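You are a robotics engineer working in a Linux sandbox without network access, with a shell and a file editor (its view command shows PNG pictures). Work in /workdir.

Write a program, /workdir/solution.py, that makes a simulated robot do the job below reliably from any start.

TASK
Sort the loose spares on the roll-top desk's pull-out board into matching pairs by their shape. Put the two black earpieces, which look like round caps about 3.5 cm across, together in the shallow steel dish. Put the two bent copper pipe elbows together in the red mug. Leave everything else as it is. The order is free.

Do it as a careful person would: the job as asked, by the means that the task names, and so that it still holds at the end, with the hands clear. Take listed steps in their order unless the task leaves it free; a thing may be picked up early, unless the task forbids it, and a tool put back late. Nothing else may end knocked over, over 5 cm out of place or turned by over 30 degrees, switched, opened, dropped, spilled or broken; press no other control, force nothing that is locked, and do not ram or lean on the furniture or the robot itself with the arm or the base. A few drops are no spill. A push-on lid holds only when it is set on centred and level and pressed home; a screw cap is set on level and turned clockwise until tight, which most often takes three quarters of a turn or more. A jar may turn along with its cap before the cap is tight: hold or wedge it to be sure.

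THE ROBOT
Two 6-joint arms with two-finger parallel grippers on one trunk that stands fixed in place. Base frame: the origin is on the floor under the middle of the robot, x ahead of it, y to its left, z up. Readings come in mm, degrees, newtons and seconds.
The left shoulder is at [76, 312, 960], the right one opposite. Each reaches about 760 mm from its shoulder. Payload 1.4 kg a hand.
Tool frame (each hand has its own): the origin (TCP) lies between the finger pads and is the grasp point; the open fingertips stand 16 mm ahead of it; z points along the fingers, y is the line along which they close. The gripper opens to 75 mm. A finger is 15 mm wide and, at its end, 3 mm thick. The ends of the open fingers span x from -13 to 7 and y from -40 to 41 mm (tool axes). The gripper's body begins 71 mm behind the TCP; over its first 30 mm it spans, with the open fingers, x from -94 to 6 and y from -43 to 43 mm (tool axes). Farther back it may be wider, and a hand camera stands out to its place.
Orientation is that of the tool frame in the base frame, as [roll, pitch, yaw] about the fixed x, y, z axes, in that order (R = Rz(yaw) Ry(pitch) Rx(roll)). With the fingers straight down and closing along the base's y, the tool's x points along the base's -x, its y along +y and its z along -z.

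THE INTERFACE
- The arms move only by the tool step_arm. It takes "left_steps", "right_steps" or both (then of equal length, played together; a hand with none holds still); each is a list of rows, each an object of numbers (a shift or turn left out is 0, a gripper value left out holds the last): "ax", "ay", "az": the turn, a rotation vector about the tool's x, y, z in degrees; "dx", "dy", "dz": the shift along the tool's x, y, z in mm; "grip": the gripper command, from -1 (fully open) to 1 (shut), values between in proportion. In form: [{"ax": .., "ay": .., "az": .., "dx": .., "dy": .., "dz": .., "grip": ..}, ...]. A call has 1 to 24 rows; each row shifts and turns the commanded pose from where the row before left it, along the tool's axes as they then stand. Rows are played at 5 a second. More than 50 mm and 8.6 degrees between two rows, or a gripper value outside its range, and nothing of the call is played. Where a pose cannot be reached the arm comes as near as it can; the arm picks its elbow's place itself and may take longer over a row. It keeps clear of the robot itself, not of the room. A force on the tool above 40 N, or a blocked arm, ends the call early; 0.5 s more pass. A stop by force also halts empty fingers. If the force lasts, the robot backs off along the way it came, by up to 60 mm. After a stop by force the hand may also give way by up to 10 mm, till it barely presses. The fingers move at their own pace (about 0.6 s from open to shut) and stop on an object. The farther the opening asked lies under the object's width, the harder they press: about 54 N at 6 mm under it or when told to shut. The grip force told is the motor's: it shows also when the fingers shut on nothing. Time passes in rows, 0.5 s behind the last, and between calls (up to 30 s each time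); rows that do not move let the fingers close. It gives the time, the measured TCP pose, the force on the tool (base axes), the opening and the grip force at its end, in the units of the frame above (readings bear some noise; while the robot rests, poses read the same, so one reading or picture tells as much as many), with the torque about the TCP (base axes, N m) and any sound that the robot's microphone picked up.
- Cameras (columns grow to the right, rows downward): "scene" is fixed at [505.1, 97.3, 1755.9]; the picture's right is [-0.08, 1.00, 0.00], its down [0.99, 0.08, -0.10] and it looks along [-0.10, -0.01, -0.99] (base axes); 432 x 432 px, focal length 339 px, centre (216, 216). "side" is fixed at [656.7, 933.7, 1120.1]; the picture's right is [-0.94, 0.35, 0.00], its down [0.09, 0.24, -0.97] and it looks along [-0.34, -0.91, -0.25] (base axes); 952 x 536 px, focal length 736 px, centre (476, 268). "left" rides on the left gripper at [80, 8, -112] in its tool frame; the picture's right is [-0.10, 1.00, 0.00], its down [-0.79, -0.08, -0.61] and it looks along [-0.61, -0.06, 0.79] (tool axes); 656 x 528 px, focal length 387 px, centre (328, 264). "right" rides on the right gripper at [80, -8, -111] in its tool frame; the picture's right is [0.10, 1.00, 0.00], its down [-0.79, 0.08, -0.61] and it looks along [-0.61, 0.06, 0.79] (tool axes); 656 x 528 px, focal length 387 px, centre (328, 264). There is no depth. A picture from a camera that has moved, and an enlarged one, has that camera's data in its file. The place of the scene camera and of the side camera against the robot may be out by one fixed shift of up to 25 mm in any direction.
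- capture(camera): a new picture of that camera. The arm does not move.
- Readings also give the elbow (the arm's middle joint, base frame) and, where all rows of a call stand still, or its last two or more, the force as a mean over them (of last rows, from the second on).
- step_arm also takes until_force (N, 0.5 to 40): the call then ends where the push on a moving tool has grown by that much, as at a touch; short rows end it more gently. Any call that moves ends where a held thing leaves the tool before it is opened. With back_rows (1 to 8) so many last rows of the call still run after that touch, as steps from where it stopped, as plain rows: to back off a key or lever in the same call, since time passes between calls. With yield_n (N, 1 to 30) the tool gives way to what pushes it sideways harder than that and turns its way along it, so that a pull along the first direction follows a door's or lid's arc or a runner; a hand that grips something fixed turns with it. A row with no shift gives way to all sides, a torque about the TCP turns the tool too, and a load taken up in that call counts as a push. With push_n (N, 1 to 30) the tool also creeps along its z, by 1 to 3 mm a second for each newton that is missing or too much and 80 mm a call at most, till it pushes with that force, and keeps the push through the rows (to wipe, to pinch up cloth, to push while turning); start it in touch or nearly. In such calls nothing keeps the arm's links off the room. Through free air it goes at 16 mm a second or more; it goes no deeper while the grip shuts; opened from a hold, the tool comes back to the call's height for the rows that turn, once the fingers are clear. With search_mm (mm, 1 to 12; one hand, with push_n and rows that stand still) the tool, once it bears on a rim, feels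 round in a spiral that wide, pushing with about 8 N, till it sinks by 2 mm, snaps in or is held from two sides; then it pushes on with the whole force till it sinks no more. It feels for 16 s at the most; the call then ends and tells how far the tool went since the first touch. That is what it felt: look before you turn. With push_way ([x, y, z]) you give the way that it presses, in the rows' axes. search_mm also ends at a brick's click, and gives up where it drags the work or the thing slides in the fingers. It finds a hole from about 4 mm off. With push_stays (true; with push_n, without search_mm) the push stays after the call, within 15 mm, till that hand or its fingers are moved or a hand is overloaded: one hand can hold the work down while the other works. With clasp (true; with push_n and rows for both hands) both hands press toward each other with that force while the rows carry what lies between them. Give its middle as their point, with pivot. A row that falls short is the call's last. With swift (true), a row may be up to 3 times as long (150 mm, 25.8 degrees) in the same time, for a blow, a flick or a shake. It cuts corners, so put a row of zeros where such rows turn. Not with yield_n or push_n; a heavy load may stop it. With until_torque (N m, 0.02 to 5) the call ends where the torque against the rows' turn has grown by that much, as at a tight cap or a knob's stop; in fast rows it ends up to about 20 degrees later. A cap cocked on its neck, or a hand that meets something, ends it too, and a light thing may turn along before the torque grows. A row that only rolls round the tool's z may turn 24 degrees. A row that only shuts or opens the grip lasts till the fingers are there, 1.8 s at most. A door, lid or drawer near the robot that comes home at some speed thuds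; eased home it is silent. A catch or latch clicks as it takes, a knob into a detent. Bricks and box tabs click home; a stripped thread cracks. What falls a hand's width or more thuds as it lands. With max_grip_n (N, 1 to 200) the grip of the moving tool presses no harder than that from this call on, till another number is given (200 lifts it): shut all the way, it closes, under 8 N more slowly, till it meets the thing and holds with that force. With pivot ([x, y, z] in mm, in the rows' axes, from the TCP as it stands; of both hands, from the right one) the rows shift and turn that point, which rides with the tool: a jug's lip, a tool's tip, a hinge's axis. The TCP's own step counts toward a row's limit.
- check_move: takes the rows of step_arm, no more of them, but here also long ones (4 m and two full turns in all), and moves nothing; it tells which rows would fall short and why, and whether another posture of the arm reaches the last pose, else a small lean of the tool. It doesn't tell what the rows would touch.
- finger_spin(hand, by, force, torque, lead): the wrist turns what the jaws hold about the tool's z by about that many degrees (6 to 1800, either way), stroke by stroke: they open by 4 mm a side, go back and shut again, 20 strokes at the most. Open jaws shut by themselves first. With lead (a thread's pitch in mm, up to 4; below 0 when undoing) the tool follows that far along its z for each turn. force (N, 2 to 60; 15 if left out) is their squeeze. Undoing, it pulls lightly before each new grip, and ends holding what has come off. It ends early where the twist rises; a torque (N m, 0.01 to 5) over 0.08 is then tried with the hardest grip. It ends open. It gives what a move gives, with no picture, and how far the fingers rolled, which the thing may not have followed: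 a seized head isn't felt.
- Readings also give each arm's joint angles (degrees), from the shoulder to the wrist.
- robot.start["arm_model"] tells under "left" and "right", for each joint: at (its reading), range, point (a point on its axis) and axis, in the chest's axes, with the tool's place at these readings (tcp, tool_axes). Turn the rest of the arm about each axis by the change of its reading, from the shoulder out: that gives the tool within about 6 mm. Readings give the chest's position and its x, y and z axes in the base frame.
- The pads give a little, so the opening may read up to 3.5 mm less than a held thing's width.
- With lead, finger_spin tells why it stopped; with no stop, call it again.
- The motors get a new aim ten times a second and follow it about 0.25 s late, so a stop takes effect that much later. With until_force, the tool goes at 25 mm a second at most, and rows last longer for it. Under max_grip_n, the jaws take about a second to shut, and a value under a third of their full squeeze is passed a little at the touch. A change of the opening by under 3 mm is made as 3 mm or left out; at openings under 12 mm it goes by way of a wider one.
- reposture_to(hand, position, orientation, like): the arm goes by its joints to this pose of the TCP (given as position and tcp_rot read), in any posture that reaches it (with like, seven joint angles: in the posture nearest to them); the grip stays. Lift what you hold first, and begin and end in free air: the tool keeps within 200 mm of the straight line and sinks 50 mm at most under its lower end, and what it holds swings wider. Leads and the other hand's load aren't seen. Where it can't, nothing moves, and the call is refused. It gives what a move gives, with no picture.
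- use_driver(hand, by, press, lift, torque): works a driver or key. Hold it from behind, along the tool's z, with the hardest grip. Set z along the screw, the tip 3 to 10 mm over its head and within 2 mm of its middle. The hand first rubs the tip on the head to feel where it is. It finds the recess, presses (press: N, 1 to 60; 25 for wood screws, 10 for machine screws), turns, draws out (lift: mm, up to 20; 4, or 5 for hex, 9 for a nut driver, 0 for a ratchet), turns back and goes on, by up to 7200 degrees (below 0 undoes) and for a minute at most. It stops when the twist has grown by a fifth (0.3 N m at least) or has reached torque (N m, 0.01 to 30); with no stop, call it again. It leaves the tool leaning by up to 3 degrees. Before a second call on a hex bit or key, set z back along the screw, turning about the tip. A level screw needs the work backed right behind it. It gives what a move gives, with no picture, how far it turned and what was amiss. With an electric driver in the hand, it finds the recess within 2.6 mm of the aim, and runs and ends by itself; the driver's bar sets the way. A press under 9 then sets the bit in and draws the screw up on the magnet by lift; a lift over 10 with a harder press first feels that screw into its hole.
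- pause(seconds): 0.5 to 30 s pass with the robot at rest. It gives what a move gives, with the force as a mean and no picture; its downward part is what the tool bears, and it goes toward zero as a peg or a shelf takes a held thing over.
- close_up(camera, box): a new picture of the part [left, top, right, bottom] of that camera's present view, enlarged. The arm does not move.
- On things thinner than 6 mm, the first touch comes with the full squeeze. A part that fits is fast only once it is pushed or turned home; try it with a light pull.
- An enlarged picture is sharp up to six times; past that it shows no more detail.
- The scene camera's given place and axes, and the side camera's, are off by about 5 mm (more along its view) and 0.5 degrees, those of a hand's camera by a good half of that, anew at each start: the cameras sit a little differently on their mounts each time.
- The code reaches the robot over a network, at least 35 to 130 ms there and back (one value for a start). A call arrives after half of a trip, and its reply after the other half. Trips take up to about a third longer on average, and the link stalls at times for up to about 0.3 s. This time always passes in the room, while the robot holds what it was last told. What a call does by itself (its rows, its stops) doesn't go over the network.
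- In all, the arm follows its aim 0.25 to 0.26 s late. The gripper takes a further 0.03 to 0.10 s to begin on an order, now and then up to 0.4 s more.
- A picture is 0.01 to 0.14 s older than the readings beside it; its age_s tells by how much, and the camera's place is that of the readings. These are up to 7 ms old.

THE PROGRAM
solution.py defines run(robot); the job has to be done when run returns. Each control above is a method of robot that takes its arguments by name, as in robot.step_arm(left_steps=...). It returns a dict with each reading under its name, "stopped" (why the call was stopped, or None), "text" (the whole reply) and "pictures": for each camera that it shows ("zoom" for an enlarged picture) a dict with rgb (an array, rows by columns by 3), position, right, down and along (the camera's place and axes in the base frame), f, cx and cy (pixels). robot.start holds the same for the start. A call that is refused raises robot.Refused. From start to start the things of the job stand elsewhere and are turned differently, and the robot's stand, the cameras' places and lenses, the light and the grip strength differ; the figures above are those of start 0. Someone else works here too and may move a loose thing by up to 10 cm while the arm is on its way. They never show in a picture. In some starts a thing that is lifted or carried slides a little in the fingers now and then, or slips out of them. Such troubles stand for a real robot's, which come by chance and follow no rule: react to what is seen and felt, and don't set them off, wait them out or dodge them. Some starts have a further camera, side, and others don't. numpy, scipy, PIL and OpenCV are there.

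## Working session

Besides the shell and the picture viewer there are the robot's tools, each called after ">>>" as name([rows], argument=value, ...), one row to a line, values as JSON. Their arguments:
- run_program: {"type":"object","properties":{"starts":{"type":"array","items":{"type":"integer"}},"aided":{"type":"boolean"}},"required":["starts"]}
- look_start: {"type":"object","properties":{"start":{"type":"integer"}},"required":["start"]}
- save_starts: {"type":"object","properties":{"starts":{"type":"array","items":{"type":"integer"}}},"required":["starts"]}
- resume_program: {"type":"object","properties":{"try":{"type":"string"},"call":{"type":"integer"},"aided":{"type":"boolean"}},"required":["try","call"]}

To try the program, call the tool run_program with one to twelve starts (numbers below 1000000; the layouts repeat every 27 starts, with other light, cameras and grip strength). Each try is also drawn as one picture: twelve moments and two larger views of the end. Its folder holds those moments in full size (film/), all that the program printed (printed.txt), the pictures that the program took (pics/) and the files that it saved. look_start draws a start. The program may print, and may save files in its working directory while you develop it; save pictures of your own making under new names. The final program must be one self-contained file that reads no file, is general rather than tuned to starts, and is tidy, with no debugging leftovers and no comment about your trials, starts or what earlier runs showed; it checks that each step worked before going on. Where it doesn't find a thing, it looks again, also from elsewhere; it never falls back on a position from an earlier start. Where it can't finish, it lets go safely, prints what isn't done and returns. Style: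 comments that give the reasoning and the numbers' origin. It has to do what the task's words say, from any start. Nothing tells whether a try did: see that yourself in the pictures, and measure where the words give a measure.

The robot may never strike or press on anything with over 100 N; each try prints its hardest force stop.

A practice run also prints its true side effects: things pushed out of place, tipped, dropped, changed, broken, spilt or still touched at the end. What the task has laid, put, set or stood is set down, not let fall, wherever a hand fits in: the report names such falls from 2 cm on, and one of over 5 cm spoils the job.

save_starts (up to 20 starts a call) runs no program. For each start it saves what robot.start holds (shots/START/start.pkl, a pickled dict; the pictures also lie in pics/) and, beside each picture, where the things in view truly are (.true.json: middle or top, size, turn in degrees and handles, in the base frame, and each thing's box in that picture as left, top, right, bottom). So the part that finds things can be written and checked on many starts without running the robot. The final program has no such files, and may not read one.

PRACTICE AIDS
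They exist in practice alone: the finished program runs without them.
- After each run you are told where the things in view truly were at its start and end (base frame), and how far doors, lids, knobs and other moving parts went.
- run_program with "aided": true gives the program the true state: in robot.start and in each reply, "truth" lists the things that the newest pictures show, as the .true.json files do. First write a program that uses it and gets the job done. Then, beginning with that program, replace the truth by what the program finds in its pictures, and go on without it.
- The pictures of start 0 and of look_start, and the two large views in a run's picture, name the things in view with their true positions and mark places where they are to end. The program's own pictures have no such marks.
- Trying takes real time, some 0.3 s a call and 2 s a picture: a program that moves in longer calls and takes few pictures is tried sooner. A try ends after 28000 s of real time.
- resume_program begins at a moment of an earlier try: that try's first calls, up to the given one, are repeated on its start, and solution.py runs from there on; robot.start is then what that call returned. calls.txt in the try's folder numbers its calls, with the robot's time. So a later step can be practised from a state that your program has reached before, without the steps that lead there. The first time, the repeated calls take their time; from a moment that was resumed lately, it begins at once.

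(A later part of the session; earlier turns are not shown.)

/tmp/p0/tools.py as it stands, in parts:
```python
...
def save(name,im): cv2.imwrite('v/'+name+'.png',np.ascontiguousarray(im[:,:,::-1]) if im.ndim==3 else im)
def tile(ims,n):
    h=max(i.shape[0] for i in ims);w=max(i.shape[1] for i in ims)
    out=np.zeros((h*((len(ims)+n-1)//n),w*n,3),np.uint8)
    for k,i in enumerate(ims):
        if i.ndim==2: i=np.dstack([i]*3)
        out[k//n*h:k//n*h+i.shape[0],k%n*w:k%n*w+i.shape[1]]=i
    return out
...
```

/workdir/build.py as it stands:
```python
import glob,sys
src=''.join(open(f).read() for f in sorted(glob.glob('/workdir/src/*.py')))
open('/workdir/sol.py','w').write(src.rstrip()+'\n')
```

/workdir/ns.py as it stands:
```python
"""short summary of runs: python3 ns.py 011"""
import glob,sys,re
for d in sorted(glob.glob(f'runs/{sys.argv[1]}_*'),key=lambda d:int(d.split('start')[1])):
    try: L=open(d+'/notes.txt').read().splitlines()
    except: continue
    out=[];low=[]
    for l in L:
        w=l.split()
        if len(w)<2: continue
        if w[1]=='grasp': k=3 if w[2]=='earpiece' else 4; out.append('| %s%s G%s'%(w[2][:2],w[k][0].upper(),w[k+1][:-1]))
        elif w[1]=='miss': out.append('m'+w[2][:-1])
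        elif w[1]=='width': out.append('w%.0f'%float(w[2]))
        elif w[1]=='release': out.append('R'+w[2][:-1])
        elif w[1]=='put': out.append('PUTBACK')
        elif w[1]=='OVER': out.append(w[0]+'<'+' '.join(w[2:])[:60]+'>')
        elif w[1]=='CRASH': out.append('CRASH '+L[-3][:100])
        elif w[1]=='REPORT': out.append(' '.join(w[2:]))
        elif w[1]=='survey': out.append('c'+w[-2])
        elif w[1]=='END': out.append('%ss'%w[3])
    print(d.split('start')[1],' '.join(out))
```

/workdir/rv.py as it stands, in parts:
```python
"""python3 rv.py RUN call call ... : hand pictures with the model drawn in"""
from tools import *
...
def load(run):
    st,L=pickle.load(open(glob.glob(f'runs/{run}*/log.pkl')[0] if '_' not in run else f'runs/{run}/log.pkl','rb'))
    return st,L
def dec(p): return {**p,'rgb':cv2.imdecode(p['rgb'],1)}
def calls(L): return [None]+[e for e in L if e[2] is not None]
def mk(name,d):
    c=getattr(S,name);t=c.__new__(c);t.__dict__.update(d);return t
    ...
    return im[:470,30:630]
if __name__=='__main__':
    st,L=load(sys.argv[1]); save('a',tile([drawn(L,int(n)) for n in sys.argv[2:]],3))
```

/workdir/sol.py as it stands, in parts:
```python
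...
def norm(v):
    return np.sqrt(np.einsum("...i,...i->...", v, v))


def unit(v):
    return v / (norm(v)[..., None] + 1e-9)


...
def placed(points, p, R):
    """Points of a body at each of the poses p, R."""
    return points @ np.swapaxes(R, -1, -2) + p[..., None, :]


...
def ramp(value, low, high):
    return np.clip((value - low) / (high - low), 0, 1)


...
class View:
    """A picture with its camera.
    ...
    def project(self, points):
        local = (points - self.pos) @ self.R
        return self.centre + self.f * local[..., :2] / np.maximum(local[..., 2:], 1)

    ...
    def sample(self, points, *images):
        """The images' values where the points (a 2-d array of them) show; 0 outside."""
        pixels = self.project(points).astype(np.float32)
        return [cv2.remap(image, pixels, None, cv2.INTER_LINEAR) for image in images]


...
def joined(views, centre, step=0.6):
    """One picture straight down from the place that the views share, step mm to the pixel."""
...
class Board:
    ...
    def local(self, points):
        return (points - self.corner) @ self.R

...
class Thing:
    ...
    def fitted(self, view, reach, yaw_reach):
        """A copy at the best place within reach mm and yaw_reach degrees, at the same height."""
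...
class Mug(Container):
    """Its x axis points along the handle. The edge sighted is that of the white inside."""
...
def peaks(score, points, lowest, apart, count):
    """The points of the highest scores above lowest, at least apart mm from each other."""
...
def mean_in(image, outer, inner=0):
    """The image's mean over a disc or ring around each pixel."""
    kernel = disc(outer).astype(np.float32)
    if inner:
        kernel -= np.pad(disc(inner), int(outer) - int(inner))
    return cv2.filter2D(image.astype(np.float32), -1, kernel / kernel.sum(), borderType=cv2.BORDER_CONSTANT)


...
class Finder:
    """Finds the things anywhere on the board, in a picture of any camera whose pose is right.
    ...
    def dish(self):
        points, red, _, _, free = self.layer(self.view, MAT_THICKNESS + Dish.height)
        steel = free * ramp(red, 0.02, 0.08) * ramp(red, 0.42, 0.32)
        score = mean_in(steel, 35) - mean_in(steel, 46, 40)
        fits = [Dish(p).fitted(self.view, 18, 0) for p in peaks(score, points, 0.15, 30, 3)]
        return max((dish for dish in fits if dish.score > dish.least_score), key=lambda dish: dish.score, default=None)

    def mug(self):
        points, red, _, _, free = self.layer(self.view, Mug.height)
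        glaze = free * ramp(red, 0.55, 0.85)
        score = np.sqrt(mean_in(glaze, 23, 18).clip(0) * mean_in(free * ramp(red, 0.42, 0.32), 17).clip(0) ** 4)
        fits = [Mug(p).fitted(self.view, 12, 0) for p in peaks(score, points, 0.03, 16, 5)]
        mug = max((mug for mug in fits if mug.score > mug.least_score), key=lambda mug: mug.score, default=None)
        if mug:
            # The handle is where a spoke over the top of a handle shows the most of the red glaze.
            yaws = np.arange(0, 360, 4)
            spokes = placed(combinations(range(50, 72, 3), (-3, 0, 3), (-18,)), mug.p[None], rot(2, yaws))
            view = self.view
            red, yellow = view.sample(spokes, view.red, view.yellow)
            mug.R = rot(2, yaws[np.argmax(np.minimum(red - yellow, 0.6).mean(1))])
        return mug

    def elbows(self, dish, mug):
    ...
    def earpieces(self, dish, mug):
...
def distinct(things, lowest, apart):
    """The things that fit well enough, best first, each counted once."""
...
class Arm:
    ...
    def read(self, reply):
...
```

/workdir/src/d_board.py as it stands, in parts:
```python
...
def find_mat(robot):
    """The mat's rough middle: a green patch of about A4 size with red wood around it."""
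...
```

>>> run_program(starts=[0,1,2,3,4,5,6,8,10,20,24,26], aided=true)

```text
start 0: the program ran to its end; ended at 271 s after 153 calls; force stops 0; side effects: none; picture: runs/012_start0/film.png
truly, at the start (base frame, mm): earpiece middle [646.0, 170.0, 750.0], turned -150.0 degrees; steel parts dish middle [525.0, 33.0, 759.0], turned -180.0 degrees; earpiece middle [635.0, 127.0, 751.0], turned -150.0 degrees; copper elbow middle [520.0, 233.0, 744.0], turned -28.0 degrees; mug middle [441.0, -114.0, 783.0], turned -168.0 degrees; copper elbow middle [652.0, -160.0, 744.0], turned 179.0 degrees; black desk chair backrest middle [207.0, 655.0, 742.0], turned to -0.0 degrees (shut 0.0, open 18.0)
truly, at the end (base frame, mm): earpiece middle [498.0, 26.0, 764.0], turned 133.0 degrees; steel parts dish middle [525.0, 32.0, 759.0], turned 180.0 degrees; earpiece middle [557.0, 27.0, 765.0], turned -115.0 degrees; copper elbow middle [458.0, -106.0, 753.0], turned -160.0 degrees; mug middle [441.0, -114.0, 783.0], turned -168.0 degrees; copper elbow middle [455.0, -108.0, 771.0], turned -108.0 degrees; black desk chair backrest middle [207.0, 655.0, 742.0], turned to -0.0 degrees (shut 0.0, open 18.0)
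truly, parts that move: black desk chair backrest turns from 0 (shut) to 18 (open) degrees: -0 at the start, -0 to -0 on the way, -0 at the end; roll-top desk right writing board slides from 0 (shut) to 320 (open) mm: 300 at the start, 299.9 to 300 on the way, 300 at the end
Trying again: the copper elbow is not where it was.
Done: earpieces in the dish, elbows in the mug.

start 1: the program ran to its end; ended at 224 s after 135 calls; force stops 0; side effects: none; picture: runs/012_start1/film.png
truly, at the start (base frame, mm): earpiece middle [597.0, 220.0, 750.0], turned -150.0 degrees; steel parts dish middle [475.0, 82.0, 759.0], turned 180.0 degrees; earpiece middle [585.0, 177.0, 751.0], turned -150.0 degrees; copper elbow middle [503.0, 283.0, 744.0], turned -160.0 degrees; mug middle [445.0, -80.0, 783.0], turned -90.0 degrees; copper elbow middle [580.0, -67.0, 744.0], turned -50.0 degrees; black desk chair backrest middle [157.0, 705.0, 742.0], turned to -0.0 degrees (shut 0.0, open 18.0); work mat middle [520.0, 105.0, 736.0], turned -179.0 degrees
truly, at the end (base frame, mm): earpiece middle [462.0, 62.0, 764.0], turned 162.0 degrees; steel parts dish middle [475.0, 82.0, 759.0], turned 180.0 degrees; earpiece middle [500.0, 98.0, 765.0], turned -130.0 degrees; copper elbow middle [441.0, -67.0, 752.0], turned 57.0 degrees; mug middle [445.0, -80.0, 783.0], turned -90.0 degrees; copper elbow middle [447.0, -55.0, 771.0], turned 52.0 degrees; case opener middle [510.0, 217.0, 747.0], turned 155.0 degrees
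truly, parts that move: black desk chair backrest turns from 0 (shut) to 18 (open) degrees: -0 at the start, -0 to -0 on the way, -0 at the end; roll-top desk right writing board slides from 0 (shut) to 320 (open) mm: 300 at the start, 299.9 to 300 on the way, 299.9 at the end
Done: earpieces in the dish, elbows in the mug.

start 2: the program ran to its end; ended at 262 s after 145 calls; force stops 0; side effects: none; picture: runs/012_start2/film.png
truly, at the start (base frame, mm): earpiece middle [647.0, 170.0, 750.0], turned -150.0 degrees; steel parts dish middle [525.0, 32.0, 759.0], turned 180.0 degrees; earpiece middle [635.0, 127.0, 751.0], turned -150.0 degrees; copper elbow middle [513.0, 251.0, 744.0], turned -66.0 degrees; mug middle [469.0, -126.0, 783.0], turned -110.0 degrees; copper elbow middle [632.0, -151.0, 744.0], turned 71.0 degrees; case opener middle [560.0, 167.0, 747.0], turned 155.0 degrees; work mat middle [570.0, 55.0, 736.0], turned -179.0 degrees
truly, at the end (base frame, mm): earpiece middle [530.0, 5.0, 764.0], turned -161.0 degrees; steel parts dish middle [526.0, 32.0, 759.0], turned 180.0 degrees; earpiece middle [532.0, 61.0, 765.0], turned -90.0 degrees; copper elbow middle [473.0, -117.0, 752.0], turned 115.0 degrees; mug middle [470.0, -126.0, 783.0], turned -110.0 degrees; copper elbow middle [478.0, -121.0, 781.0], turned 82.0 degrees; black desk chair backrest middle [207.0, 655.0, 742.0], turned to -0.0 degrees (shut 0.0, open 18.0)
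truly, parts that move: black desk chair backrest turns from 0 (shut) to 18 (open) degrees: -0 at the start, -0 to -0 on the way, -0 at the end; roll-top desk right writing board slides from 0 (shut) to 320 (open) mm: 300 at the start, 299.9 to 300 on the way, 299.9 at the end; roll-top desk right top drawer slides from 0 (shut) to 400 (open) mm: 0 at the start, 0 to 0 on the way, 0 at the end
Trying again: the earpiece is not where it was.
Done: earpieces in the dish, elbows in the mug.

start 3: the program ran to its end; ended at 249 s after 153 calls; force stops 0; side effects: none; picture: runs/012_start3/film.png
truly, at the start (base frame, mm): earpiece middle [696.0, 120.0, 750.0], turned -150.0 degrees; steel parts dish middle [575.0, -18.0, 759.0], turned 180.0 degrees; earpiece middle [685.0, 77.0, 751.0], turned -150.0 degrees; copper elbow middle [540.0, 176.0, 744.0], turned -95.0 degrees; mug middle [498.0, -171.0, 783.0], turned -102.0 degrees; copper elbow middle [625.0, -176.0, 744.0], turned 155.0 degrees; black desk chair backrest middle [257.0, 605.0, 742.0], turned to -0.0 degrees (shut 0.0, open 18.0)
truly, at the end (base frame, mm): earpiece middle [573.0, 10.0, 764.0], turned -78.0 degrees; steel parts dish middle [576.0, -18.0, 759.0], turned -180.0 degrees; earpiece middle [595.0, -40.0, 765.0], turned -123.0 degrees; copper elbow middle [501.0, -169.0, 752.0], turned 125.0 degrees; mug middle [498.0, -171.0, 783.0], turned -102.0 degrees; copper elbow middle [501.0, -150.0, 771.0], turned 89.0 degrees; black desk chair backrest middle [257.0, 605.0, 742.0], turned to -0.0 degrees (shut 0.0, open 18.0)
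truly, parts that move: black desk chair backrest turns from 0 (shut) to 18 (open) degrees: -0 at the start, -0 to -0 on the way, -0 at the end; roll-top desk right writing board slides from 0 (shut) to 320 (open) mm: 300 at the start, 299.8 to 300 on the way, 299.9 at the end
Done: earpieces in the dish, elbows in the mug.

start 4: the program ran to its end; ended at 686 s after 365 calls; force stops 0; side effects: watch steel tipped; watch steel on the floor; watch steel was pushed out of place; watch steel was dropped, not set down; picture: runs/012_start4/film.png
truly, at the start (base frame, mm): earpiece middle [646.0, 120.0, 750.0], turned -150.0 degrees; steel parts dish middle [525.0, -17.0, 759.0], turned 180.0 degrees; earpiece middle [635.0, 77.0, 751.0], turned -150.0 degrees; copper elbow middle [553.0, 184.0, 744.0], turned -160.0 degrees; mug middle [495.0, -179.0, 783.0], turned -90.0 degrees; copper elbow middle [630.0, -166.0, 744.0], turned -50.0 degrees; case opener middle [560.0, 117.0, 747.0], turned 155.0 degrees; work mat middle [570.0, 5.0, 736.0], turned -179.0 degrees; wristwatch middle [638.0, 207.0, 741.0], turned -140.0 degrees
truly, at the end (base frame, mm): earpiece middle [531.0, -44.0, 764.0], turned 179.0 degrees; steel parts dish middle [526.0, -18.0, 759.0], turned 180.0 degrees; earpiece middle [541.0, 7.0, 765.0], turned -158.0 degrees; copper elbow middle [497.0, -165.0, 753.0], turned -123.0 degrees; mug middle [496.0, -180.0, 783.0], turned -90.0 degrees; copper elbow middle [493.0, -157.0, 771.0], turned 89.0 degrees; black desk chair backrest middle [207.0, 605.0, 742.0], turned to -0.0 degrees (shut 0.0, open 18.0)
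truly, parts that move: black desk chair backrest turns from 0 (shut) to 18 (open) degrees: -0 at the start, -0 to -0 on the way, -0 at the end; roll-top desk right writing board slides from 0 (shut) to 320 (open) mm: 300 at the start, 299.4 to 300 on the way, 299.4 at the end; roll-top desk right top drawer slides from 0 (shut) to 400 (open) mm: 0 at the start, 0 to 0 on the way, 0 at the end
Trying again: the copper elbow is not where it was.
Trying again: the fingers did not close on the copper elbow as planned.
Trying again: the fingers did not close on the copper elbow as planned.
Trying again: the fingers did not close on the copper elbow as planned.
Trying again: the fingers did not close on the copper elbow as planned.
Trying again: the copper elbow is not where it was.
Trying again: the fingers did not close on the copper elbow as planned.
Trying again: the fingers did not close on the copper elbow as planned.
Not done: one copper elbow is seen neither in the red mug nor on the board.

start 5: the program ran to its end; ended at 819 s after 403 calls; force stops 0; side effects: none; picture: runs/012_start5/film.png
truly, at the start (base frame, mm): earpiece middle [597.0, 220.0, 750.0], turned -150.0 degrees; steel parts dish middle [475.0, 82.0, 759.0], turned 180.0 degrees; earpiece middle [585.0, 177.0, 751.0], turned -150.0 degrees; copper elbow middle [503.0, 283.0, 744.0], turned -160.0 degrees; mug middle [445.0, -80.0, 783.0], turned -90.0 degrees; copper elbow middle [580.0, -67.0, 744.0], turned -50.0 degrees; black desk chair backrest middle [157.0, 705.0, 742.0], turned to -0.0 degrees (shut 0.0, open 18.0); work mat middle [520.0, 105.0, 736.0], turned -179.0 degrees
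truly, at the end (base frame, mm): earpiece middle [491.0, 60.0, 764.0], turned 163.0 degrees; steel parts dish middle [477.0, 82.0, 759.0], turned -180.0 degrees; earpiece middle [483.0, 110.0, 765.0], turned -102.0 degrees; copper elbow middle [469.0, -86.0, 751.0], turned 136.0 degrees; mug middle [474.0, -102.0, 782.0], turned -71.0 degrees; copper elbow middle [453.0, -91.0, 769.0], turned 71.0 degrees; work mat middle [522.0, 105.0, 736.0], turned -179.0 degrees; case opener middle [512.0, 217.0, 747.0], turned 155.0 degrees; roll-top desk right writing board middle [589.0, 92.0, 725.0], slid to 298.6 (shut 0.0, open 320.0); link tool middle [614.0, 110.0, 744.0], turned 180.0 degrees; wristwatch middle [589.0, 306.0, 741.0], turned -140.0 degrees; tool case middle [733.0, 235.0, 798.0], turned 168.0 degrees; phone middle [740.0, 28.0, 793.0], turned -114.0 degrees; phone middle [740.0, 25.0, 784.0], turned -98.0 degrees; charging puck middle [690.0, 450.0, 783.0], turned 180.0 degrees; charger box middle [818.0, 282.0, 827.0], turned 145.0 degrees
truly, parts that move: black desk chair backrest turns from 0 (shut) to 18 (open) degrees: -0 at the start, -0 to -0 on the way, -0 at the end; roll-top desk right writing board slides from 0 (shut) to 320 (open) mm: 300 at the start, 298.6 to 300 on the way, 298.6 at the end
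Trying again: the copper elbow is not where it was.
Trying again: the fingers did not get down to the copper elbow.
Trying again: the fingers did not get down to the copper elbow.
Trying again: the fingers did not get down to the copper elbow.
Trying again: the fingers did not get down to the copper elbow.
Trying again: the fingers did not get down to the copper elbow.
Trying again: the fingers did not get down to the copper elbow.

start 6: the program ran to its end; ended at 929 s after 389 calls; force stops 0; side effects: none; picture: runs/012_start6/film.png
truly, at the start (base frame, mm): earpiece middle [647.0, 170.0, 750.0], turned -150.0 degrees; steel parts dish middle [525.0, 32.0, 759.0], turned 180.0 degrees; earpiece middle [635.0, 127.0, 751.0], turned -150.0 degrees; copper elbow middle [427.0, 218.0, 744.0], turned -32.0 degrees; mug middle [488.0, -136.0, 783.0], turned -129.0 degrees; copper elbow middle [626.0, -154.0, 744.0], turned -136.0 degrees; case opener middle [560.0, 167.0, 747.0], turned 155.0 degrees; work mat middle [570.0, 55.0, 736.0], turned -179.0 degrees
truly, at the end (base frame, mm): earpiece middle [521.0, 5.0, 764.0], turned 149.0 degrees; steel parts dish middle [528.0, 32.0, 759.0], turned 180.0 degrees; earpiece middle [554.0, 45.0, 765.0], turned -115.0 degrees; copper elbow middle [493.0, -128.0, 752.0], turned -107.0 degrees; mug middle [489.0, -140.0, 783.0], turned -109.0 degrees; copper elbow middle [505.0, -132.0, 765.0], turned -176.0 degrees; work mat middle [572.0, 55.0, 736.0], turned -179.0 degrees; roll-top desk right writing board middle [640.0, 42.0, 725.0], slid to 297.6 (shut 0.0, open 320.0); link tool middle [664.0, 60.0, 744.0], turned 180.0 degrees; case opener middle [563.0, 167.0, 747.0], turned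 155.0 degrees; phone middle [790.0, -22.0, 793.0], turned -114.0 degrees; phone middle [790.0, -25.0, 784.0], turned -98.0 degrees; wristwatch middle [640.0, 256.0, 741.0], turned -140.0 degrees; tool case middle [783.0, 185.0, 798.0], turned 168.0 degrees; spares bag middle [839.0, -115.0, 789.0]; charger box middle [868.0, 232.0, 827.0], turned 145.0 degrees
truly, parts that move: black desk chair backrest turns from 0 (shut) to 18 (open) degrees: -0 at the start, -0 to -0 on the way, -0 at the end; roll-top desk right writing board slides from 0 (shut) to 320 (open) mm: 300 at the start, 297.6 to 300 on the way, 297.6 at the end
Trying again: the copper elbow has slid in the fingers.
Trying again: the earpiece is not where it was.
Trying again: the copper elbow is not where it was.
Trying again: the fingers did not close on the copper elbow as planned.
Trying again: the fingers did not get down to the copper elbow.
Trying again: the copper elbow is not where it was.
Trying again: the copper elbow is not where it was.

start 8: the program ran to its end; ended at 216 s after 122 calls; force stops 0; side effects: none; picture: runs/012_start8/film.png
truly, at the start (base frame, mm): earpiece middle [647.0, 220.0, 750.0], turned -150.0 degrees; steel parts dish middle [525.0, 82.0, 759.0], turned 180.0 degrees; earpiece middle [635.0, 177.0, 751.0], turned -150.0 degrees; copper elbow middle [553.0, 283.0, 744.0], turned -160.0 degrees; mug middle [495.0, -80.0, 783.0], turned -90.0 degrees; copper elbow middle [630.0, -67.0, 744.0], turned -50.0 degrees; case opener middle [560.0, 217.0, 747.0], turned 155.0 degrees; work mat middle [570.0, 105.0, 736.0], turned -179.0 degrees
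truly, at the end (base frame, mm): earpiece middle [522.0, 57.0, 764.0], turned 149.0 degrees; steel parts dish middle [525.0, 82.0, 759.0], turned 180.0 degrees; earpiece middle [553.0, 92.0, 765.0], turned -87.0 degrees; copper elbow middle [494.0, -53.0, 753.0], turned -73.0 degrees; mug middle [495.0, -80.0, 783.0], turned -90.0 degrees; copper elbow middle [491.0, -65.0, 771.0], turned 19.0 degrees; case opener middle [560.0, 217.0, 747.0], turned 155.0 degrees
truly, parts that move: roll-top desk right writing board slides from 0 (shut) to 320 (open) mm: 300 at the start, 299.9 to 300 on the way, 299.9 at the end
Done: earpieces in the dish, elbows in the mug.

start 10: the program ran to its end; ended at 563 s after 259 calls; force stops 0; side effects: none; picture: runs/012_start10/film.png
truly, at the start (base frame, mm): earpiece middle [697.0, 220.0, 750.0], turned -150.0 degrees; steel parts dish middle [575.0, 82.0, 759.0], turned 180.0 degrees; earpiece middle [685.0, 177.0, 751.0], turned -150.0 degrees; copper elbow middle [497.0, 276.0, 744.0], turned -17.0 degrees; mug middle [545.0, -80.0, 783.0], turned -90.0 degrees; copper elbow middle [654.0, -102.0, 744.0], turned -102.0 degrees; case opener middle [610.0, 217.0, 747.0], turned 155.0 degrees; work mat middle [620.0, 105.0, 736.0], turned -179.0 degrees
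truly, at the end (base frame, mm): earpiece middle [553.0, 66.0, 764.0], turned 172.0 degrees; steel parts dish middle [575.0, 82.0, 759.0], turned 180.0 degrees; earpiece middle [603.0, 85.0, 765.0], turned -143.0 degrees; copper elbow middle [551.0, -68.0, 753.0], turned -113.0 degrees; mug middle [548.0, -87.0, 783.0], turned -92.0 degrees; copper elbow middle [552.0, -77.0, 770.0], turned -173.0 degrees
truly, parts that move: roll-top desk right writing board slides from 0 (shut) to 320 (open) mm: 300 at the start, 299.9 to 300 on the way, 299.9 at the end
Trying again: the fingers did not get down to the copper elbow.
Trying again: the copper elbow is not where it was.
Not done: the red mug was not found; one copper elbow is still on the board; one copper elbow is still on the board.

start 20: the program ran to its end; ended at 858 s after 413 calls; force stops 0; side effects: none; picture: runs/012_start20/film.png
truly, at the start (base frame, mm): earpiece middle [696.0, 120.0, 750.0], turned -150.0 degrees; steel parts dish middle [575.0, -18.0, 759.0], turned 180.0 degrees; earpiece middle [685.0, 77.0, 751.0], turned -150.0 degrees; copper elbow middle [558.0, 198.0, 744.0], turned -47.0 degrees; mug middle [551.0, -173.0, 784.0], turned -176.0 degrees; copper elbow middle [693.0, -179.0, 744.0], turned -93.0 degrees; case opener middle [610.0, 117.0, 747.0], turned 155.0 degrees
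truly, at the end (base frame, mm): earpiece middle [597.0, -9.0, 764.0], turned -136.0 degrees; steel parts dish middle [589.0, -17.0, 759.0], turned -178.0 degrees; earpiece middle [635.0, -13.0, 765.0], turned -179.0 degrees; copper elbow middle [571.0, -184.0, 761.0], turned -111.0 degrees; mug middle [547.0, -174.0, 782.0], turned 165.0 degrees; copper elbow middle [553.0, -164.0, 761.0], turned -22.0 degrees; case opener middle [614.0, 117.0, 747.0], turned 155.0 degrees; work mat middle [624.0, 5.0, 736.0], turned -179.0 degrees; roll-top desk right writing board middle [691.0, -8.0, 725.0], slid to 297.0 (shut 0.0, open 320.0); link tool middle [714.0, 10.0, 744.0], turned 180.0 degrees; wristwatch middle [691.0, 206.0, 741.0], turned -140.0 degrees; tool case middle [833.0, 135.0, 798.0], turned 168.0 degrees; phone middle [840.0, -72.0, 793.0], turned -114.0 degrees; phone middle [840.0, -75.0, 784.0], turned -98.0 degrees; charging puck middle [790.0, 349.0, 783.0], turned 180.0 degrees
truly, parts that move: black desk chair backrest turns from 0 (shut) to 18 (open) degrees: -0 at the start, -0 to -0 on the way, -0 at the end; roll-top desk right writing board slides from 0 (shut) to 320 (open) mm: 300 at the start, 297 to 300 on the way, 297 at the end; roll-top desk right top drawer slides from 0 (shut) to 400 (open) mm: 0 at the start, 0 to 0 on the way, 0 at the end
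Trying again: the copper elbow is not where it was.
solution.py:457: RuntimeWarning: invalid value encountered in divide
  weight = inside[2] * outside[2] * counted / counted.sum(-1, keepdims=True)
Trying again: the red mug is not where it was.
Trying again: the fingers did not get down to the copper elbow.
Trying again: the fingers did not close on the copper elbow as planned.
Trying again: the copper elbow is not where it was.
Trying again: the copper elbow is not where it was.
Trying again: the copper elbow is not where it was.
Trying again: the fingers did not close on the copper elbow as planned.
Trying again: the fingers did not close on the copper elbow as planned.

start 24: the program ran to its end; ended at 258 s after 147 calls; force stops 0; side effects: none; picture: runs/012_start24/film.png
truly, at the start (base frame, mm): earpiece middle [646.0, 170.0, 750.0], turned -150.0 degrees; steel parts dish middle [525.0, 33.0, 759.0], turned 180.0 degrees; earpiece middle [635.0, 127.0, 751.0], turned -150.0 degrees; copper elbow middle [517.0, 253.0, 744.0], turned 20.0 degrees; mug middle [514.0, -133.0, 783.0], turned -84.0 degrees; copper elbow middle [641.0, -144.0, 744.0], turned 102.0 degrees; black desk chair backrest middle [207.0, 655.0, 742.0], turned to -0.0 degrees (shut 0.0, open 18.0)
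truly, at the end (base frame, mm): earpiece middle [500.0, 24.0, 764.0], turned 156.0 degrees; steel parts dish middle [525.0, 32.0, 759.0], turned 180.0 degrees; earpiece middle [552.0, 22.0, 765.0], turned -162.0 degrees; copper elbow middle [509.0, -118.0, 752.0], turned -140.0 degrees; mug middle [514.0, -134.0, 783.0], turned -84.0 degrees; copper elbow middle [508.0, -121.0, 770.0], turned 78.0 degrees; black desk chair backrest middle [207.0, 655.0, 742.0], turned to -0.0 degrees (shut 0.0, open 18.0)
truly, parts that move: black desk chair backrest turns from 0 (shut) to 18 (open) degrees: -0 at the start, -0 to -0 on the way, -0 at the end; roll-top desk right writing board slides from 0 (shut) to 320 (open) mm: 300 at the start, 299.9 to 300 on the way, 299.9 at the end
Trying again: the copper elbow is not where it was.
Done: earpieces in the dish, elbows in the mug.

start 26: the program ran to its end; ended at 235 s after 147 calls; force stops 0; side effects: none; picture: runs/012_start26/film.png
truly, at the start (base frame, mm): earpiece middle [746.0, 170.0, 750.0], turned -150.0 degrees; steel parts dish middle [625.0, 33.0, 759.0], turned 180.0 degrees; earpiece middle [735.0, 127.0, 751.0], turned -150.0 degrees; copper elbow middle [631.0, 245.0, 744.0], turned -103.0 degrees; mug middle [562.0, -125.0, 783.0], turned -78.0 degrees; copper elbow middle [747.0, -137.0, 744.0], turned 25.0 degrees
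truly, at the end (base frame, mm): earpiece middle [615.0, 6.0, 764.0], turned 158.0 degrees; steel parts dish middle [626.0, 33.0, 759.0], turned -180.0 degrees; earpiece middle [656.0, 33.0, 765.0], turned -129.0 degrees; copper elbow middle [552.0, -109.0, 753.0], turned -142.0 degrees; mug middle [562.0, -125.0, 783.0], turned -78.0 degrees; copper elbow middle [568.0, -98.0, 764.0], turned -112.0 degrees; black desk chair backrest middle [307.0, 655.0, 742.0], turned to -0.0 degrees (shut 0.0, open 18.0)
truly, parts that move: black desk chair backrest turns from 0 (shut) to 18 (open) degrees: -0 at the start, -0 to -0 on the way, -0 at the end; roll-top desk right writing board slides from 0 (shut) to 320 (open) mm: 300 at the start, 299.9 to 300 on the way, 299.9 at the end; roll-top desk right top drawer slides from 0 (shut) to 400 (open) mm: 0 at the start, 0 to 0 on the way, 0 at the end
Done: earpieces in the dish, elbows in the mug.
```

```bash
cd /workdir && python3 ns.py 012
```

```text
0 c4 | coL G0.0 m1.7 w17 R1.5 m1.7 c655 | coR G2.0 [51]<the copper elbow is not where it was> c648 | coR G0.0 m1.0 w17 R1.2 m1.2 c853 | eaL G0.7 m2.4 w34 R0.0 m3.1 c848 | eaL G2.7 m2.9 w34 R0.0 m1.5 c857 [] 812s
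1 c8 | coL G0.0 m1.4 w17 R1.3 m1.4 c773 | coL G0.8 m2.2 w17 R0.9 m1.2 c1020 | eaL G0.5 m2.5 w34 R0.0 m0.7 c1015 | eaL G2.6 m2.5 w34 R0.0 m2.4 c1012 [] 686s
2 c0 | coL G0.0 m1.6 w17 R1.3 m2.1 c772 | coR G0.4 m1.6 w17 R0.6 m1.2 c955 | eaL G1.3 [78]<the earpiece is not where it was> c958 | eaL G1.3 m2.1 w34 R0.0 m2.4 c959 | eaL G3.4 m3.8 w33 R0.0 m0.2 c958 [] 827s
3 c8 | coL G0.0 m0.8 w17 R1.5 m2.3 c395 | coR G0.5 m3.0 w17 R1.7 m0.9 c496 | eaL G2.9 m3.5 w34 R0.0 m2.4 c498 | eaL G3.4 m3.2 w33 R0.0 m2.5 c509 [] 720s
4 c5 | coL G0.1 m1.9 w17 R1.9 m0.9 c466 | coR G0.9 m2.4 w17 R1.0 m0.8 c571 | eaL G1.9 m2.3 w34 R0.0 m2.1 c573 | eaL G3.3 m2.3 w33 R0.0 m2.2 c576 | coL G19.0 [143]<the copper elbow is not where it was> c571 | coL G18.0 m1.6 w0 [162]<the fingers did not close on the copper elbow as planned> c574 | coL G22.1 m1.7 w0 [179]<the fingers did not close on the copper elbow as planned> c576 | coL G28.1 m6.5 w0 [201]<the fingers did not close on the copper elbow as planned> c575 | coL G24.2 m7.9 w0 [223]<the fingers did not close on the copper elbow as planned> c570 | coL G0.8 [254]<the copper elbow is not where it was> c579 | coL G0.8 m4.1 w0 [294]<the fingers did not close on the copper elbow as planned> c571 | coL G4.1 m1.5 w0 [330]<the fingers did not close on the copper elbow as planned> c581 ['one copper elbow is seen neither in the red mug nor on the board'] 1825s
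5 c6 | coL G0.0 m1.5 w17 R1.5 m1.2 c769 | coL G0.8 [47]<the copper elbow is not where it was> c776 | coR G0.3 m2.5 w17 R2.2 m1.7 c776 | eaL G0.5 m1.8 w34 R0.0 m1.9 c776 | eaL G2.7 m3.5 w34 R0.0 m1.3 c776 | coR G41.4 m29.2 [209]<the fingers did not get down to the copper elbow> c776 | coL G70.0 m23.9 [240]<the fingers did not get down to the copper elbow> c776 | coL G37.2 m32.5 [275]<the fingers did not get down to the copper elbow> c776 | coL G31.6 m28.6 [311]<the fingers did not get down to the copper elbow> c776 | coL G42.1 m17.3 [344]<the fingers did not get down to the copper elbow> c776 | coL G40.2 m37.7 [389]<the fingers did not get down to the copper elbow> c776 CRASH numpy.linalg.LinAlgError: Matrix is not positive definite 2278s
6 c9 | coL G0.0 m2.1 w17 R1.2 m1.3 c585 | coR G0.6 m2.1 w17 R7.2 [62]<the copper elbow has slid in the fingers> R4.2 m1.5 c585 | eaL G0.9 [111]<the earpiece is not where it was> c585 | eaL G0.3 m1.8 w35 R0.0 m2.4 c585 | coL G0.6 [205]<the copper elbow is not where it was> c585 | eaL G3.2 m2.2 w34 R0.0 m2.0 c585 | coR G0.0 m0.9 w0 [282]<the fingers did not close on the copper elbow as planned> c585 | coR G34.0 m29.8 [316]<the fingers did not get down to the copper elbow> c1011 | coL G0.5 [335]<the copper elbow is not where it was> c1006 | coL G1.1 [369]<the copper elbow is not where it was> c1018 CRASH numpy.linalg.LinAlgError: Matrix is not positive definite 2285s
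8 c0 | coL G0.0 m2.0 w17 R1.1 m1.5 c753 | coL G1.0 m2.3 w17 R1.1 m2.4 c1260 | eaL G0.5 m1.4 w35 R0.0 m2.4 c1259 | eaL G4.5 m1.9 w34 R0.0 m1.9 c1255 [] 637s
10 c5 | coL G0.0 m1.3 w17 R1.4 m2.4 c719 | coR G2.6 m2.9 w17 R3.7 m1.7 c719 | eaL G2.7 m3.8 w34 R0.0 m1.3 c719 | eaL G3.7 m3.1 w34 R0.0 m2.3 c719 | coL G45.2 m19.0 [193]<the fingers did not get down to the copper elbow> c719 | coR G0.2 [226]<the copper elbow is not where it was> c719 ['the red mug was not found', 'one copper elbow is still on the board', 'one copper elbow is still on the board'] 1518s
20 c0 | coL G0.1 [18]<the copper elbow is not where it was> c0 | coL G0.0 m2.3 w17 R2.9 m0.6 c578 | coR G10.4 [62]<the red mug is not where it was> c577 | coR G9.4 m4.3 w18 R5.2 m1.9 c577 | eaL G2.9 m2.7 w34 R0.0 m2.0 c577 | eaL G3.7 m2.3 w34 R0.0 m1.7 c577 | coR G54.3 m39.9 [200]<the fingers did not get down to the copper elbow> c728 | coR G0.7 m3.3 w0 [234]<the fingers did not close on the copper elbow as planned> c718 | coR G0.9 [257]<the copper elbow is not where it was> c718 | coL G0.8 [285]<the copper elbow is not where it was> c717 | coL G0.4 [323]<the copper elbow is not where it was> c724 | coR G0.9 m0.6 w0 [357]<the fingers did not close on the copper elbow as planned> c720 | coR G5.3 m1.8 w0 [398]<the fingers did not close on the copper elbow as planned> c719 CRASH numpy.linalg.LinAlgError: Matrix is not positive definite 2404s
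24 c10 | coL G0.0 m0.6 w17 R1.3 m1.7 c386 | coR G1.4 [52]<the copper elbow is not where it was> c391 | coR G1.1 m2.3 w17 R1.1 m1.9 c672 | eaL G0.8 m1.9 w34 R0.0 m2.4 c676 | eaL G3.0 m2.2 w33 R0.0 m2.1 c675 [] 767s
26 c0 | coL G0.5 m0.9 w17 R2.9 m2.1 c777 | coR G1.7 m2.4 w17 R0.4 m2.0 c934 | eaL G7.1 m3.9 w34 R0.0 m3.7 c935 | eaL G6.2 m2.8 w33 R0.0 m1.9 c939 [] 709s
```

```bash
cd /workdir && cat > tops.py <<'E'
from rv import *
import os
def surveys(run):
    """(n, top view, board, things, truth) for each survey of a run"""
    st,L=load(run);C=calls(L);mat=None
    for e in L:
        if e[0]=='scene':
            n=e[1]['n'];Z=[View(dec(list(C[i][2]['pictures'].values())[0])) for i in range(n-6,n+1)]
            b=mk('Board',e[1]['board'])
            if mat is None:
                class Rb:
                    def capture(s,**k): return {'pictures':{'scene':dec(C[n-7][2]['pictures']['scene'])}}
                mat=find_mat(Rb())
            yield n,joined(Z,mat+(-20,-10,0)),b,[mk(*t) for t in e[1]['things']],C[n-6][2].get('truth')
def crop(top,p,r=70):
    u=top.project(p).round().astype(int);k=int(r/0.55)
    im=np.pad(np.clip(top.rgb,0,255).astype(np.uint8),((k,k),(k,k),(0,0)))
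    return im[u[1]:u[1]+2*k,u[0]:u[0]+2*k].copy()
if __name__=='__main__':
    ims=[]
    for s in (0,1,2,3,4,5,6,8,10,20,24,26):
        mug=None;k=0
        for n,top,b,T,tr in surveys(f'012_start{s}'):
            m=[t for t in T if isinstance(t,Mug)];mug=m[0] if m else mug
            ne=sum(isinstance(t,Earpiece) and t.p[2]-b.z>24 for t in T)
            if ne==1 and not k:
                k=1;im=crop(top,mug.p);cv2.putText(im,f'{s}:{n} {bool(m)}',(3,18),0,0.6,(255,255,0),2);ims.append(im);break
    save('a',tile(ims,6))
E
python3 tops.py; grep -v "reg\|load\|mid\|check" runs/012_start4/notes.txt | sed -n '20,34p' | cut -c1-200
```

```text
[113] grasp earpiece left 3.33 6.76 [  0.9  -0.   14.5   2.1 -51.5  -3.    7.7   0.8  15.4]
[120] miss 2.36 [ 0.4 -1.1  0.5]
[121] width 33.20 35
[124] release 0.00 [ 13.4  -0.2  -0.1   7.3 -27.2   0.1]
[129] miss 2.26 [-1.9  0.   1.1]
[140] survey steel d [534. -19. 787.] 0.97 red mug [ 502. -166.  838.] 0.92 copper  [695. 208. 751.] 0.57 earpiec [539. -46. 771.] 0.96 earpiec [549.   6. 771.] 0.96 4 copper 576 1
[140] grasp copper elbow left 19.00 6.08 [  1.3  -0.4  -1.6  -4.8 -46.3  -7.    2.5   0.9   8.5]
[143] OVER the copper elbow is not where it was
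[151] survey steel d [534. -19. 787.] 0.97 red mug [ 502. -166.  838.] 0.92 copper  [694. 208. 751.] 0.58 earpiec [549.   6. 771.] 0.96 earpiec [539. -46. 771.] 0.96 4 copper 571 1
[151] grasp copper elbow left 18.02 6.29 [  1.2  -0.5  -1.   -3.5 -45.2  -0.7   8.3   0.9   9.5]
[159] miss 1.62 [ 1.  -0.5 -0.3]
[160] width 0.00 18
[162] OVER the fingers did not close on the copper elbow as planned
[170] survey steel d [534. -19. 787.] 0.97 red mug [ 502. -166.  838.] 0.92 copper  [692. 204. 751.] 0.60 earpiec [539. -46. 771.] 0.97 earpiec [549.   6. 771.] 0.96 4 copper 574 1
[170] grasp copper elbow left 22.12 1.99 [  1.7  -1.    6.9 -28.5 -46.3  -1.5   7.7   0.   23.2]
```

View /workdir/v/a.png

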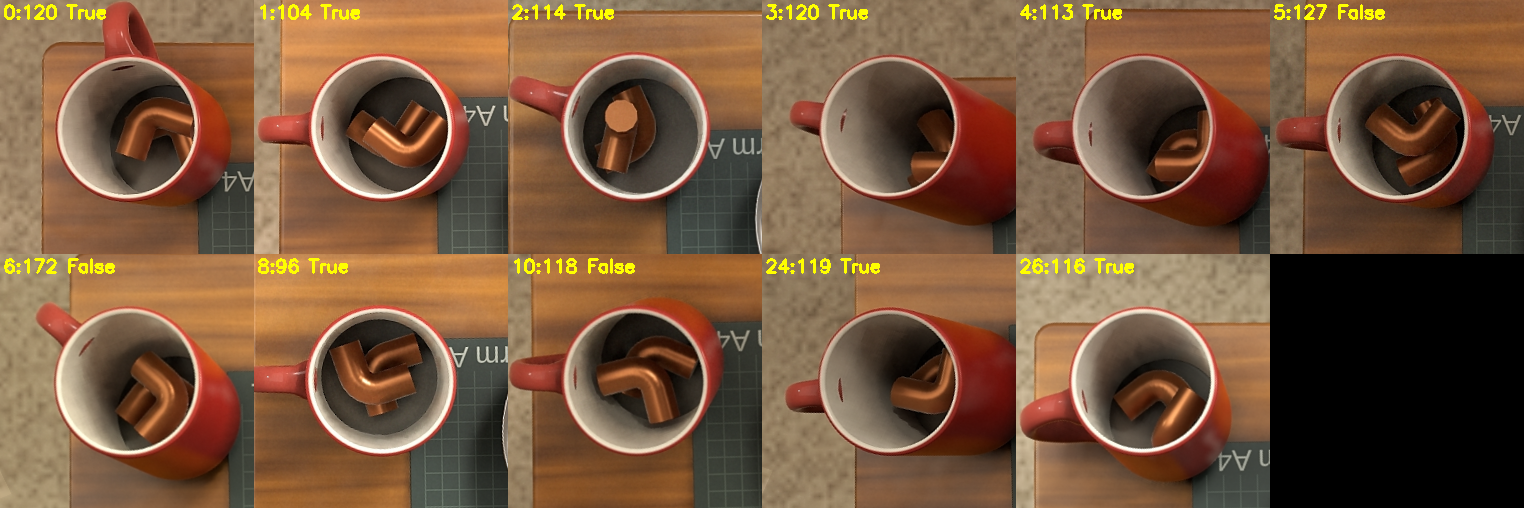

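```bash
cd /workdir && cat > mkset.py <<'E'
from tops import *
out=[]
for run in sorted(glob.glob('runs/%s_*'%sys.argv[1])):
    run=run[5:]
    for n,top,b,T,tr in surveys(run):
        if n>260: continue
        out.append(dict(run=run,n=n,pic=dict(rgb=np.clip(top.rgb,0,255).astype(np.float16),position=top.pos,right=top.R[:,0],down=top.R[:,1],along=top.R[:,2],f=top.f,cx=top.centre[0]+.5,cy=top.centre[1]+.5),free=top.free.astype(bool),board=dict(vars(b)),truth=tr))
pickle.dump(out,open('/tmp/set_%s.pkl'%sys.argv[1],'wb'));print(len(out));print(out[0]['truth'][:2])
E
python3 mkset.py 012; python3 mkset.py 011 | head -1; ls -la /tmp/set*; free -g | head -2
```

```text
79
[{'name': 'earpiece', 'centre': [646.0, 170.0, 750.0], 'size': [34.0, 44.0, 24.0], 'yaw': -150.0, 'tilt': 0, 'foot_top_z': [738.0, 762.0]}, {'name': 'steel parts dish', 'centre': [525.0, 33.0, 759.0], 'size': [150.0, 146.0, 42.0], 'yaw': -180.0, 'tilt': 0, 'foot_top_z': [738.0, 780.0]}]
10
-rw-r--r-- 1 agent agent  49015797 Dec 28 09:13 /tmp/set_011.pkl
-rw-r--r-- 1 agent agent 387229185 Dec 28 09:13 /tmp/set_012.pkl
               total        used        free      shared  buff/cache   available
Mem:               3           0           2           0           1           3
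```

```bash
cd /workdir && python3 - <<'E'
s=open('src/e_things.py').read()
s=s.replace('''        score = np.sqrt(mean_in(glaze, 23, 18).clip(0) * mean_in(free * ramp(red, 0.42, 0.32), 17).clip(0) ** 4)
        fits = [Mug(p).fitted(self.view, 12, 0) for p in peaks(score, points, 0.03, 16, 5)]
''','''        # A red ring around a white one; the middle is left out, as it may show copper.
        score = mean_in(glaze, 22, 19) * mean_in(free * ramp(red, 0.42, 0.32), 18, 15) ** 2
        fits = [Mug(p).fitted(self.view, 9, 0) for p in peaks(score, points, 0.02, 14, 8)]
''')
open('src/e_things.py','w').write(s)
E
python3 build.py; cat > ft.py <<'E'
from rv import *
import sol
np.set_printoptions(precision=2,suppress=True,linewidth=200)
def items(*names):
    for nm in names:
        for d in pickle.load(open(f'/tmp/set_{nm}.pkl','rb')):
            v=View({**d['pic'],'rgb':d['pic']['rgb'].astype(np.float32)});v.free=d['free'].astype(np.float32);yield d,v,mk('Board',d['board'])
def feats(t,v,mr,mg):
    P=placed(t.axis[1:-1],t.p,t.R);al=placed(t.along[1:-1],0*t.p,t.R);side=unit(np.cross(al,P-v.pos))
    Q=P[None]+np.array([-6.5,-4,0,4,6.5])[:,None,None]*side
    r,y,g=v.sample(Q,v.red,v.yellow,v.grey)
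    return np.array([*np.percentile(r-mr,[15,50]),np.median(y),np.median(g)-mg,np.median(g.max(0)-g.min(0))])
if __name__=='__main__':
  sol.distinct.__defaults__=None;od=sol.distinct;sol.distinct=lambda t,l,a:od(t,0.3,a)
  R=[];E=[];M=[]
  for d,v,b in items('011','012'):
    F=Finder(b,v,b.mat_red,b.mat_grey);di=F.dish();g=F.mug();M.append((g.score if g else 0,di.score if di else 0))
    if not g: print('NO MUG',d['run'],d['n']);continue
    tr=d['truth']
    for t in F.elbows(di,g):
        c=t.p+t.R@[10.5,10.5,0];ok=any(norm((c-x['centre'])[:2])<32 for x in tr if x['name']=='copper elbow')
        R.append((ok,t.score,*feats(t,v,b.mat_red,b.mat_grey),*b.local(t.p)[:2],int(d['run'][9:])))
    for t in F.earpieces(di,g):
        ok=any(norm((t.p-x['centre'])[:2])<28 for x in tr if x['name']=='earpiece');E.append((ok,t.score,*b.local(t.p)[:2],int(d['run'][9:])))
  R=np.array(R);E=np.array(E);print('mug,dish min',np.min(M,0))
  print('true',len(R[R[:,0]>0]));print(np.percentile(R[R[:,0]>0][:,1:7],[0,10,50,100],axis=0))
  Fa=R[R[:,0]==0];Fa=Fa[np.argsort(-Fa[:,1])];print('false',len(Fa));print(Fa[:14,1:])
  print('ear true min',np.sort(E[E[:,0]>0][:,1])[:5]);Fa=E[E[:,0]==0];print(Fa[np.argsort(-Fa[:,1])][:8,1:])
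E
time python3 ft.py
```

```text
mug,dish min [0.9  0.96]
true 69
[[ 0.31  0.16  0.47  0.27 -0.36  0.16]
 [ 0.41  0.27  0.51  0.51 -0.24  0.47]
 [ 0.8   0.5   0.66  0.64 -0.06  1.14]
 [ 0.93  0.63  0.82  0.81  0.33  1.49]]
false 181
[[  0.61   0.03   0.13   0.07  -1.9    0.1  282.   440.75   4.  ]
 [  0.6    0.03   0.12   0.07  -1.89   0.09 282.   440.75   4.  ]
 [  0.58   0.03   0.03   0.    -2.46   0.   284.75 444.5    4.  ]
 [  0.58   0.03   0.03   0.    -2.46   0.   284.75 445.     4.  ]
 [  0.57   0.03   0.03   0.    -2.46   0.   284.75 445.     4.  ]
 [  0.57   0.03   0.03   0.    -2.46   0.   285.   444.     4.  ]
 [  0.57   0.03   0.03   0.    -2.46   0.   285.   444.     4.  ]
 [  0.56   0.03   0.03   0.    -2.46   0.   284.75 444.75   4.  ]
 [  0.55   0.03   0.04   0.    -2.45   0.02 281.5  443.     4.  ]
 [  0.51   0.04   0.12   0.06  -2.21   1.05 270.7  454.95   3.  ]
 [  0.49   0.4    0.52   0.68   0.28   0.55 286.75 444.65   0.  ]
 [  0.49   0.38   0.52   0.67   0.28   0.5  287.   444.9    0.  ]
 [  0.49   0.04   0.12   0.06  -2.31   1.12 270.95 454.94   3.  ]
 [  0.49   0.39   0.52   0.67   0.28   0.52 287.   444.9    0.  ]]
ear true min [0.38 0.58 0.59 0.59 0.6 ]
[[  0.67 260.8  306.54   5.  ]
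 [  0.65 261.54 307.54   5.  ]
 [  0.64 260.03 308.53   5.  ]
 [  0.63 261.64 307.12   9.  ]
 [  0.63 261.26 307.2   24.  ]
 [  0.63 259.78 308.53   5.  ]
 [  0.63 264.   415.     2.  ]
 [  0.63 260.76 307.21  24.  ]]
real	1m38.693s
user	1m37.589s
sys	0m1.209s
```

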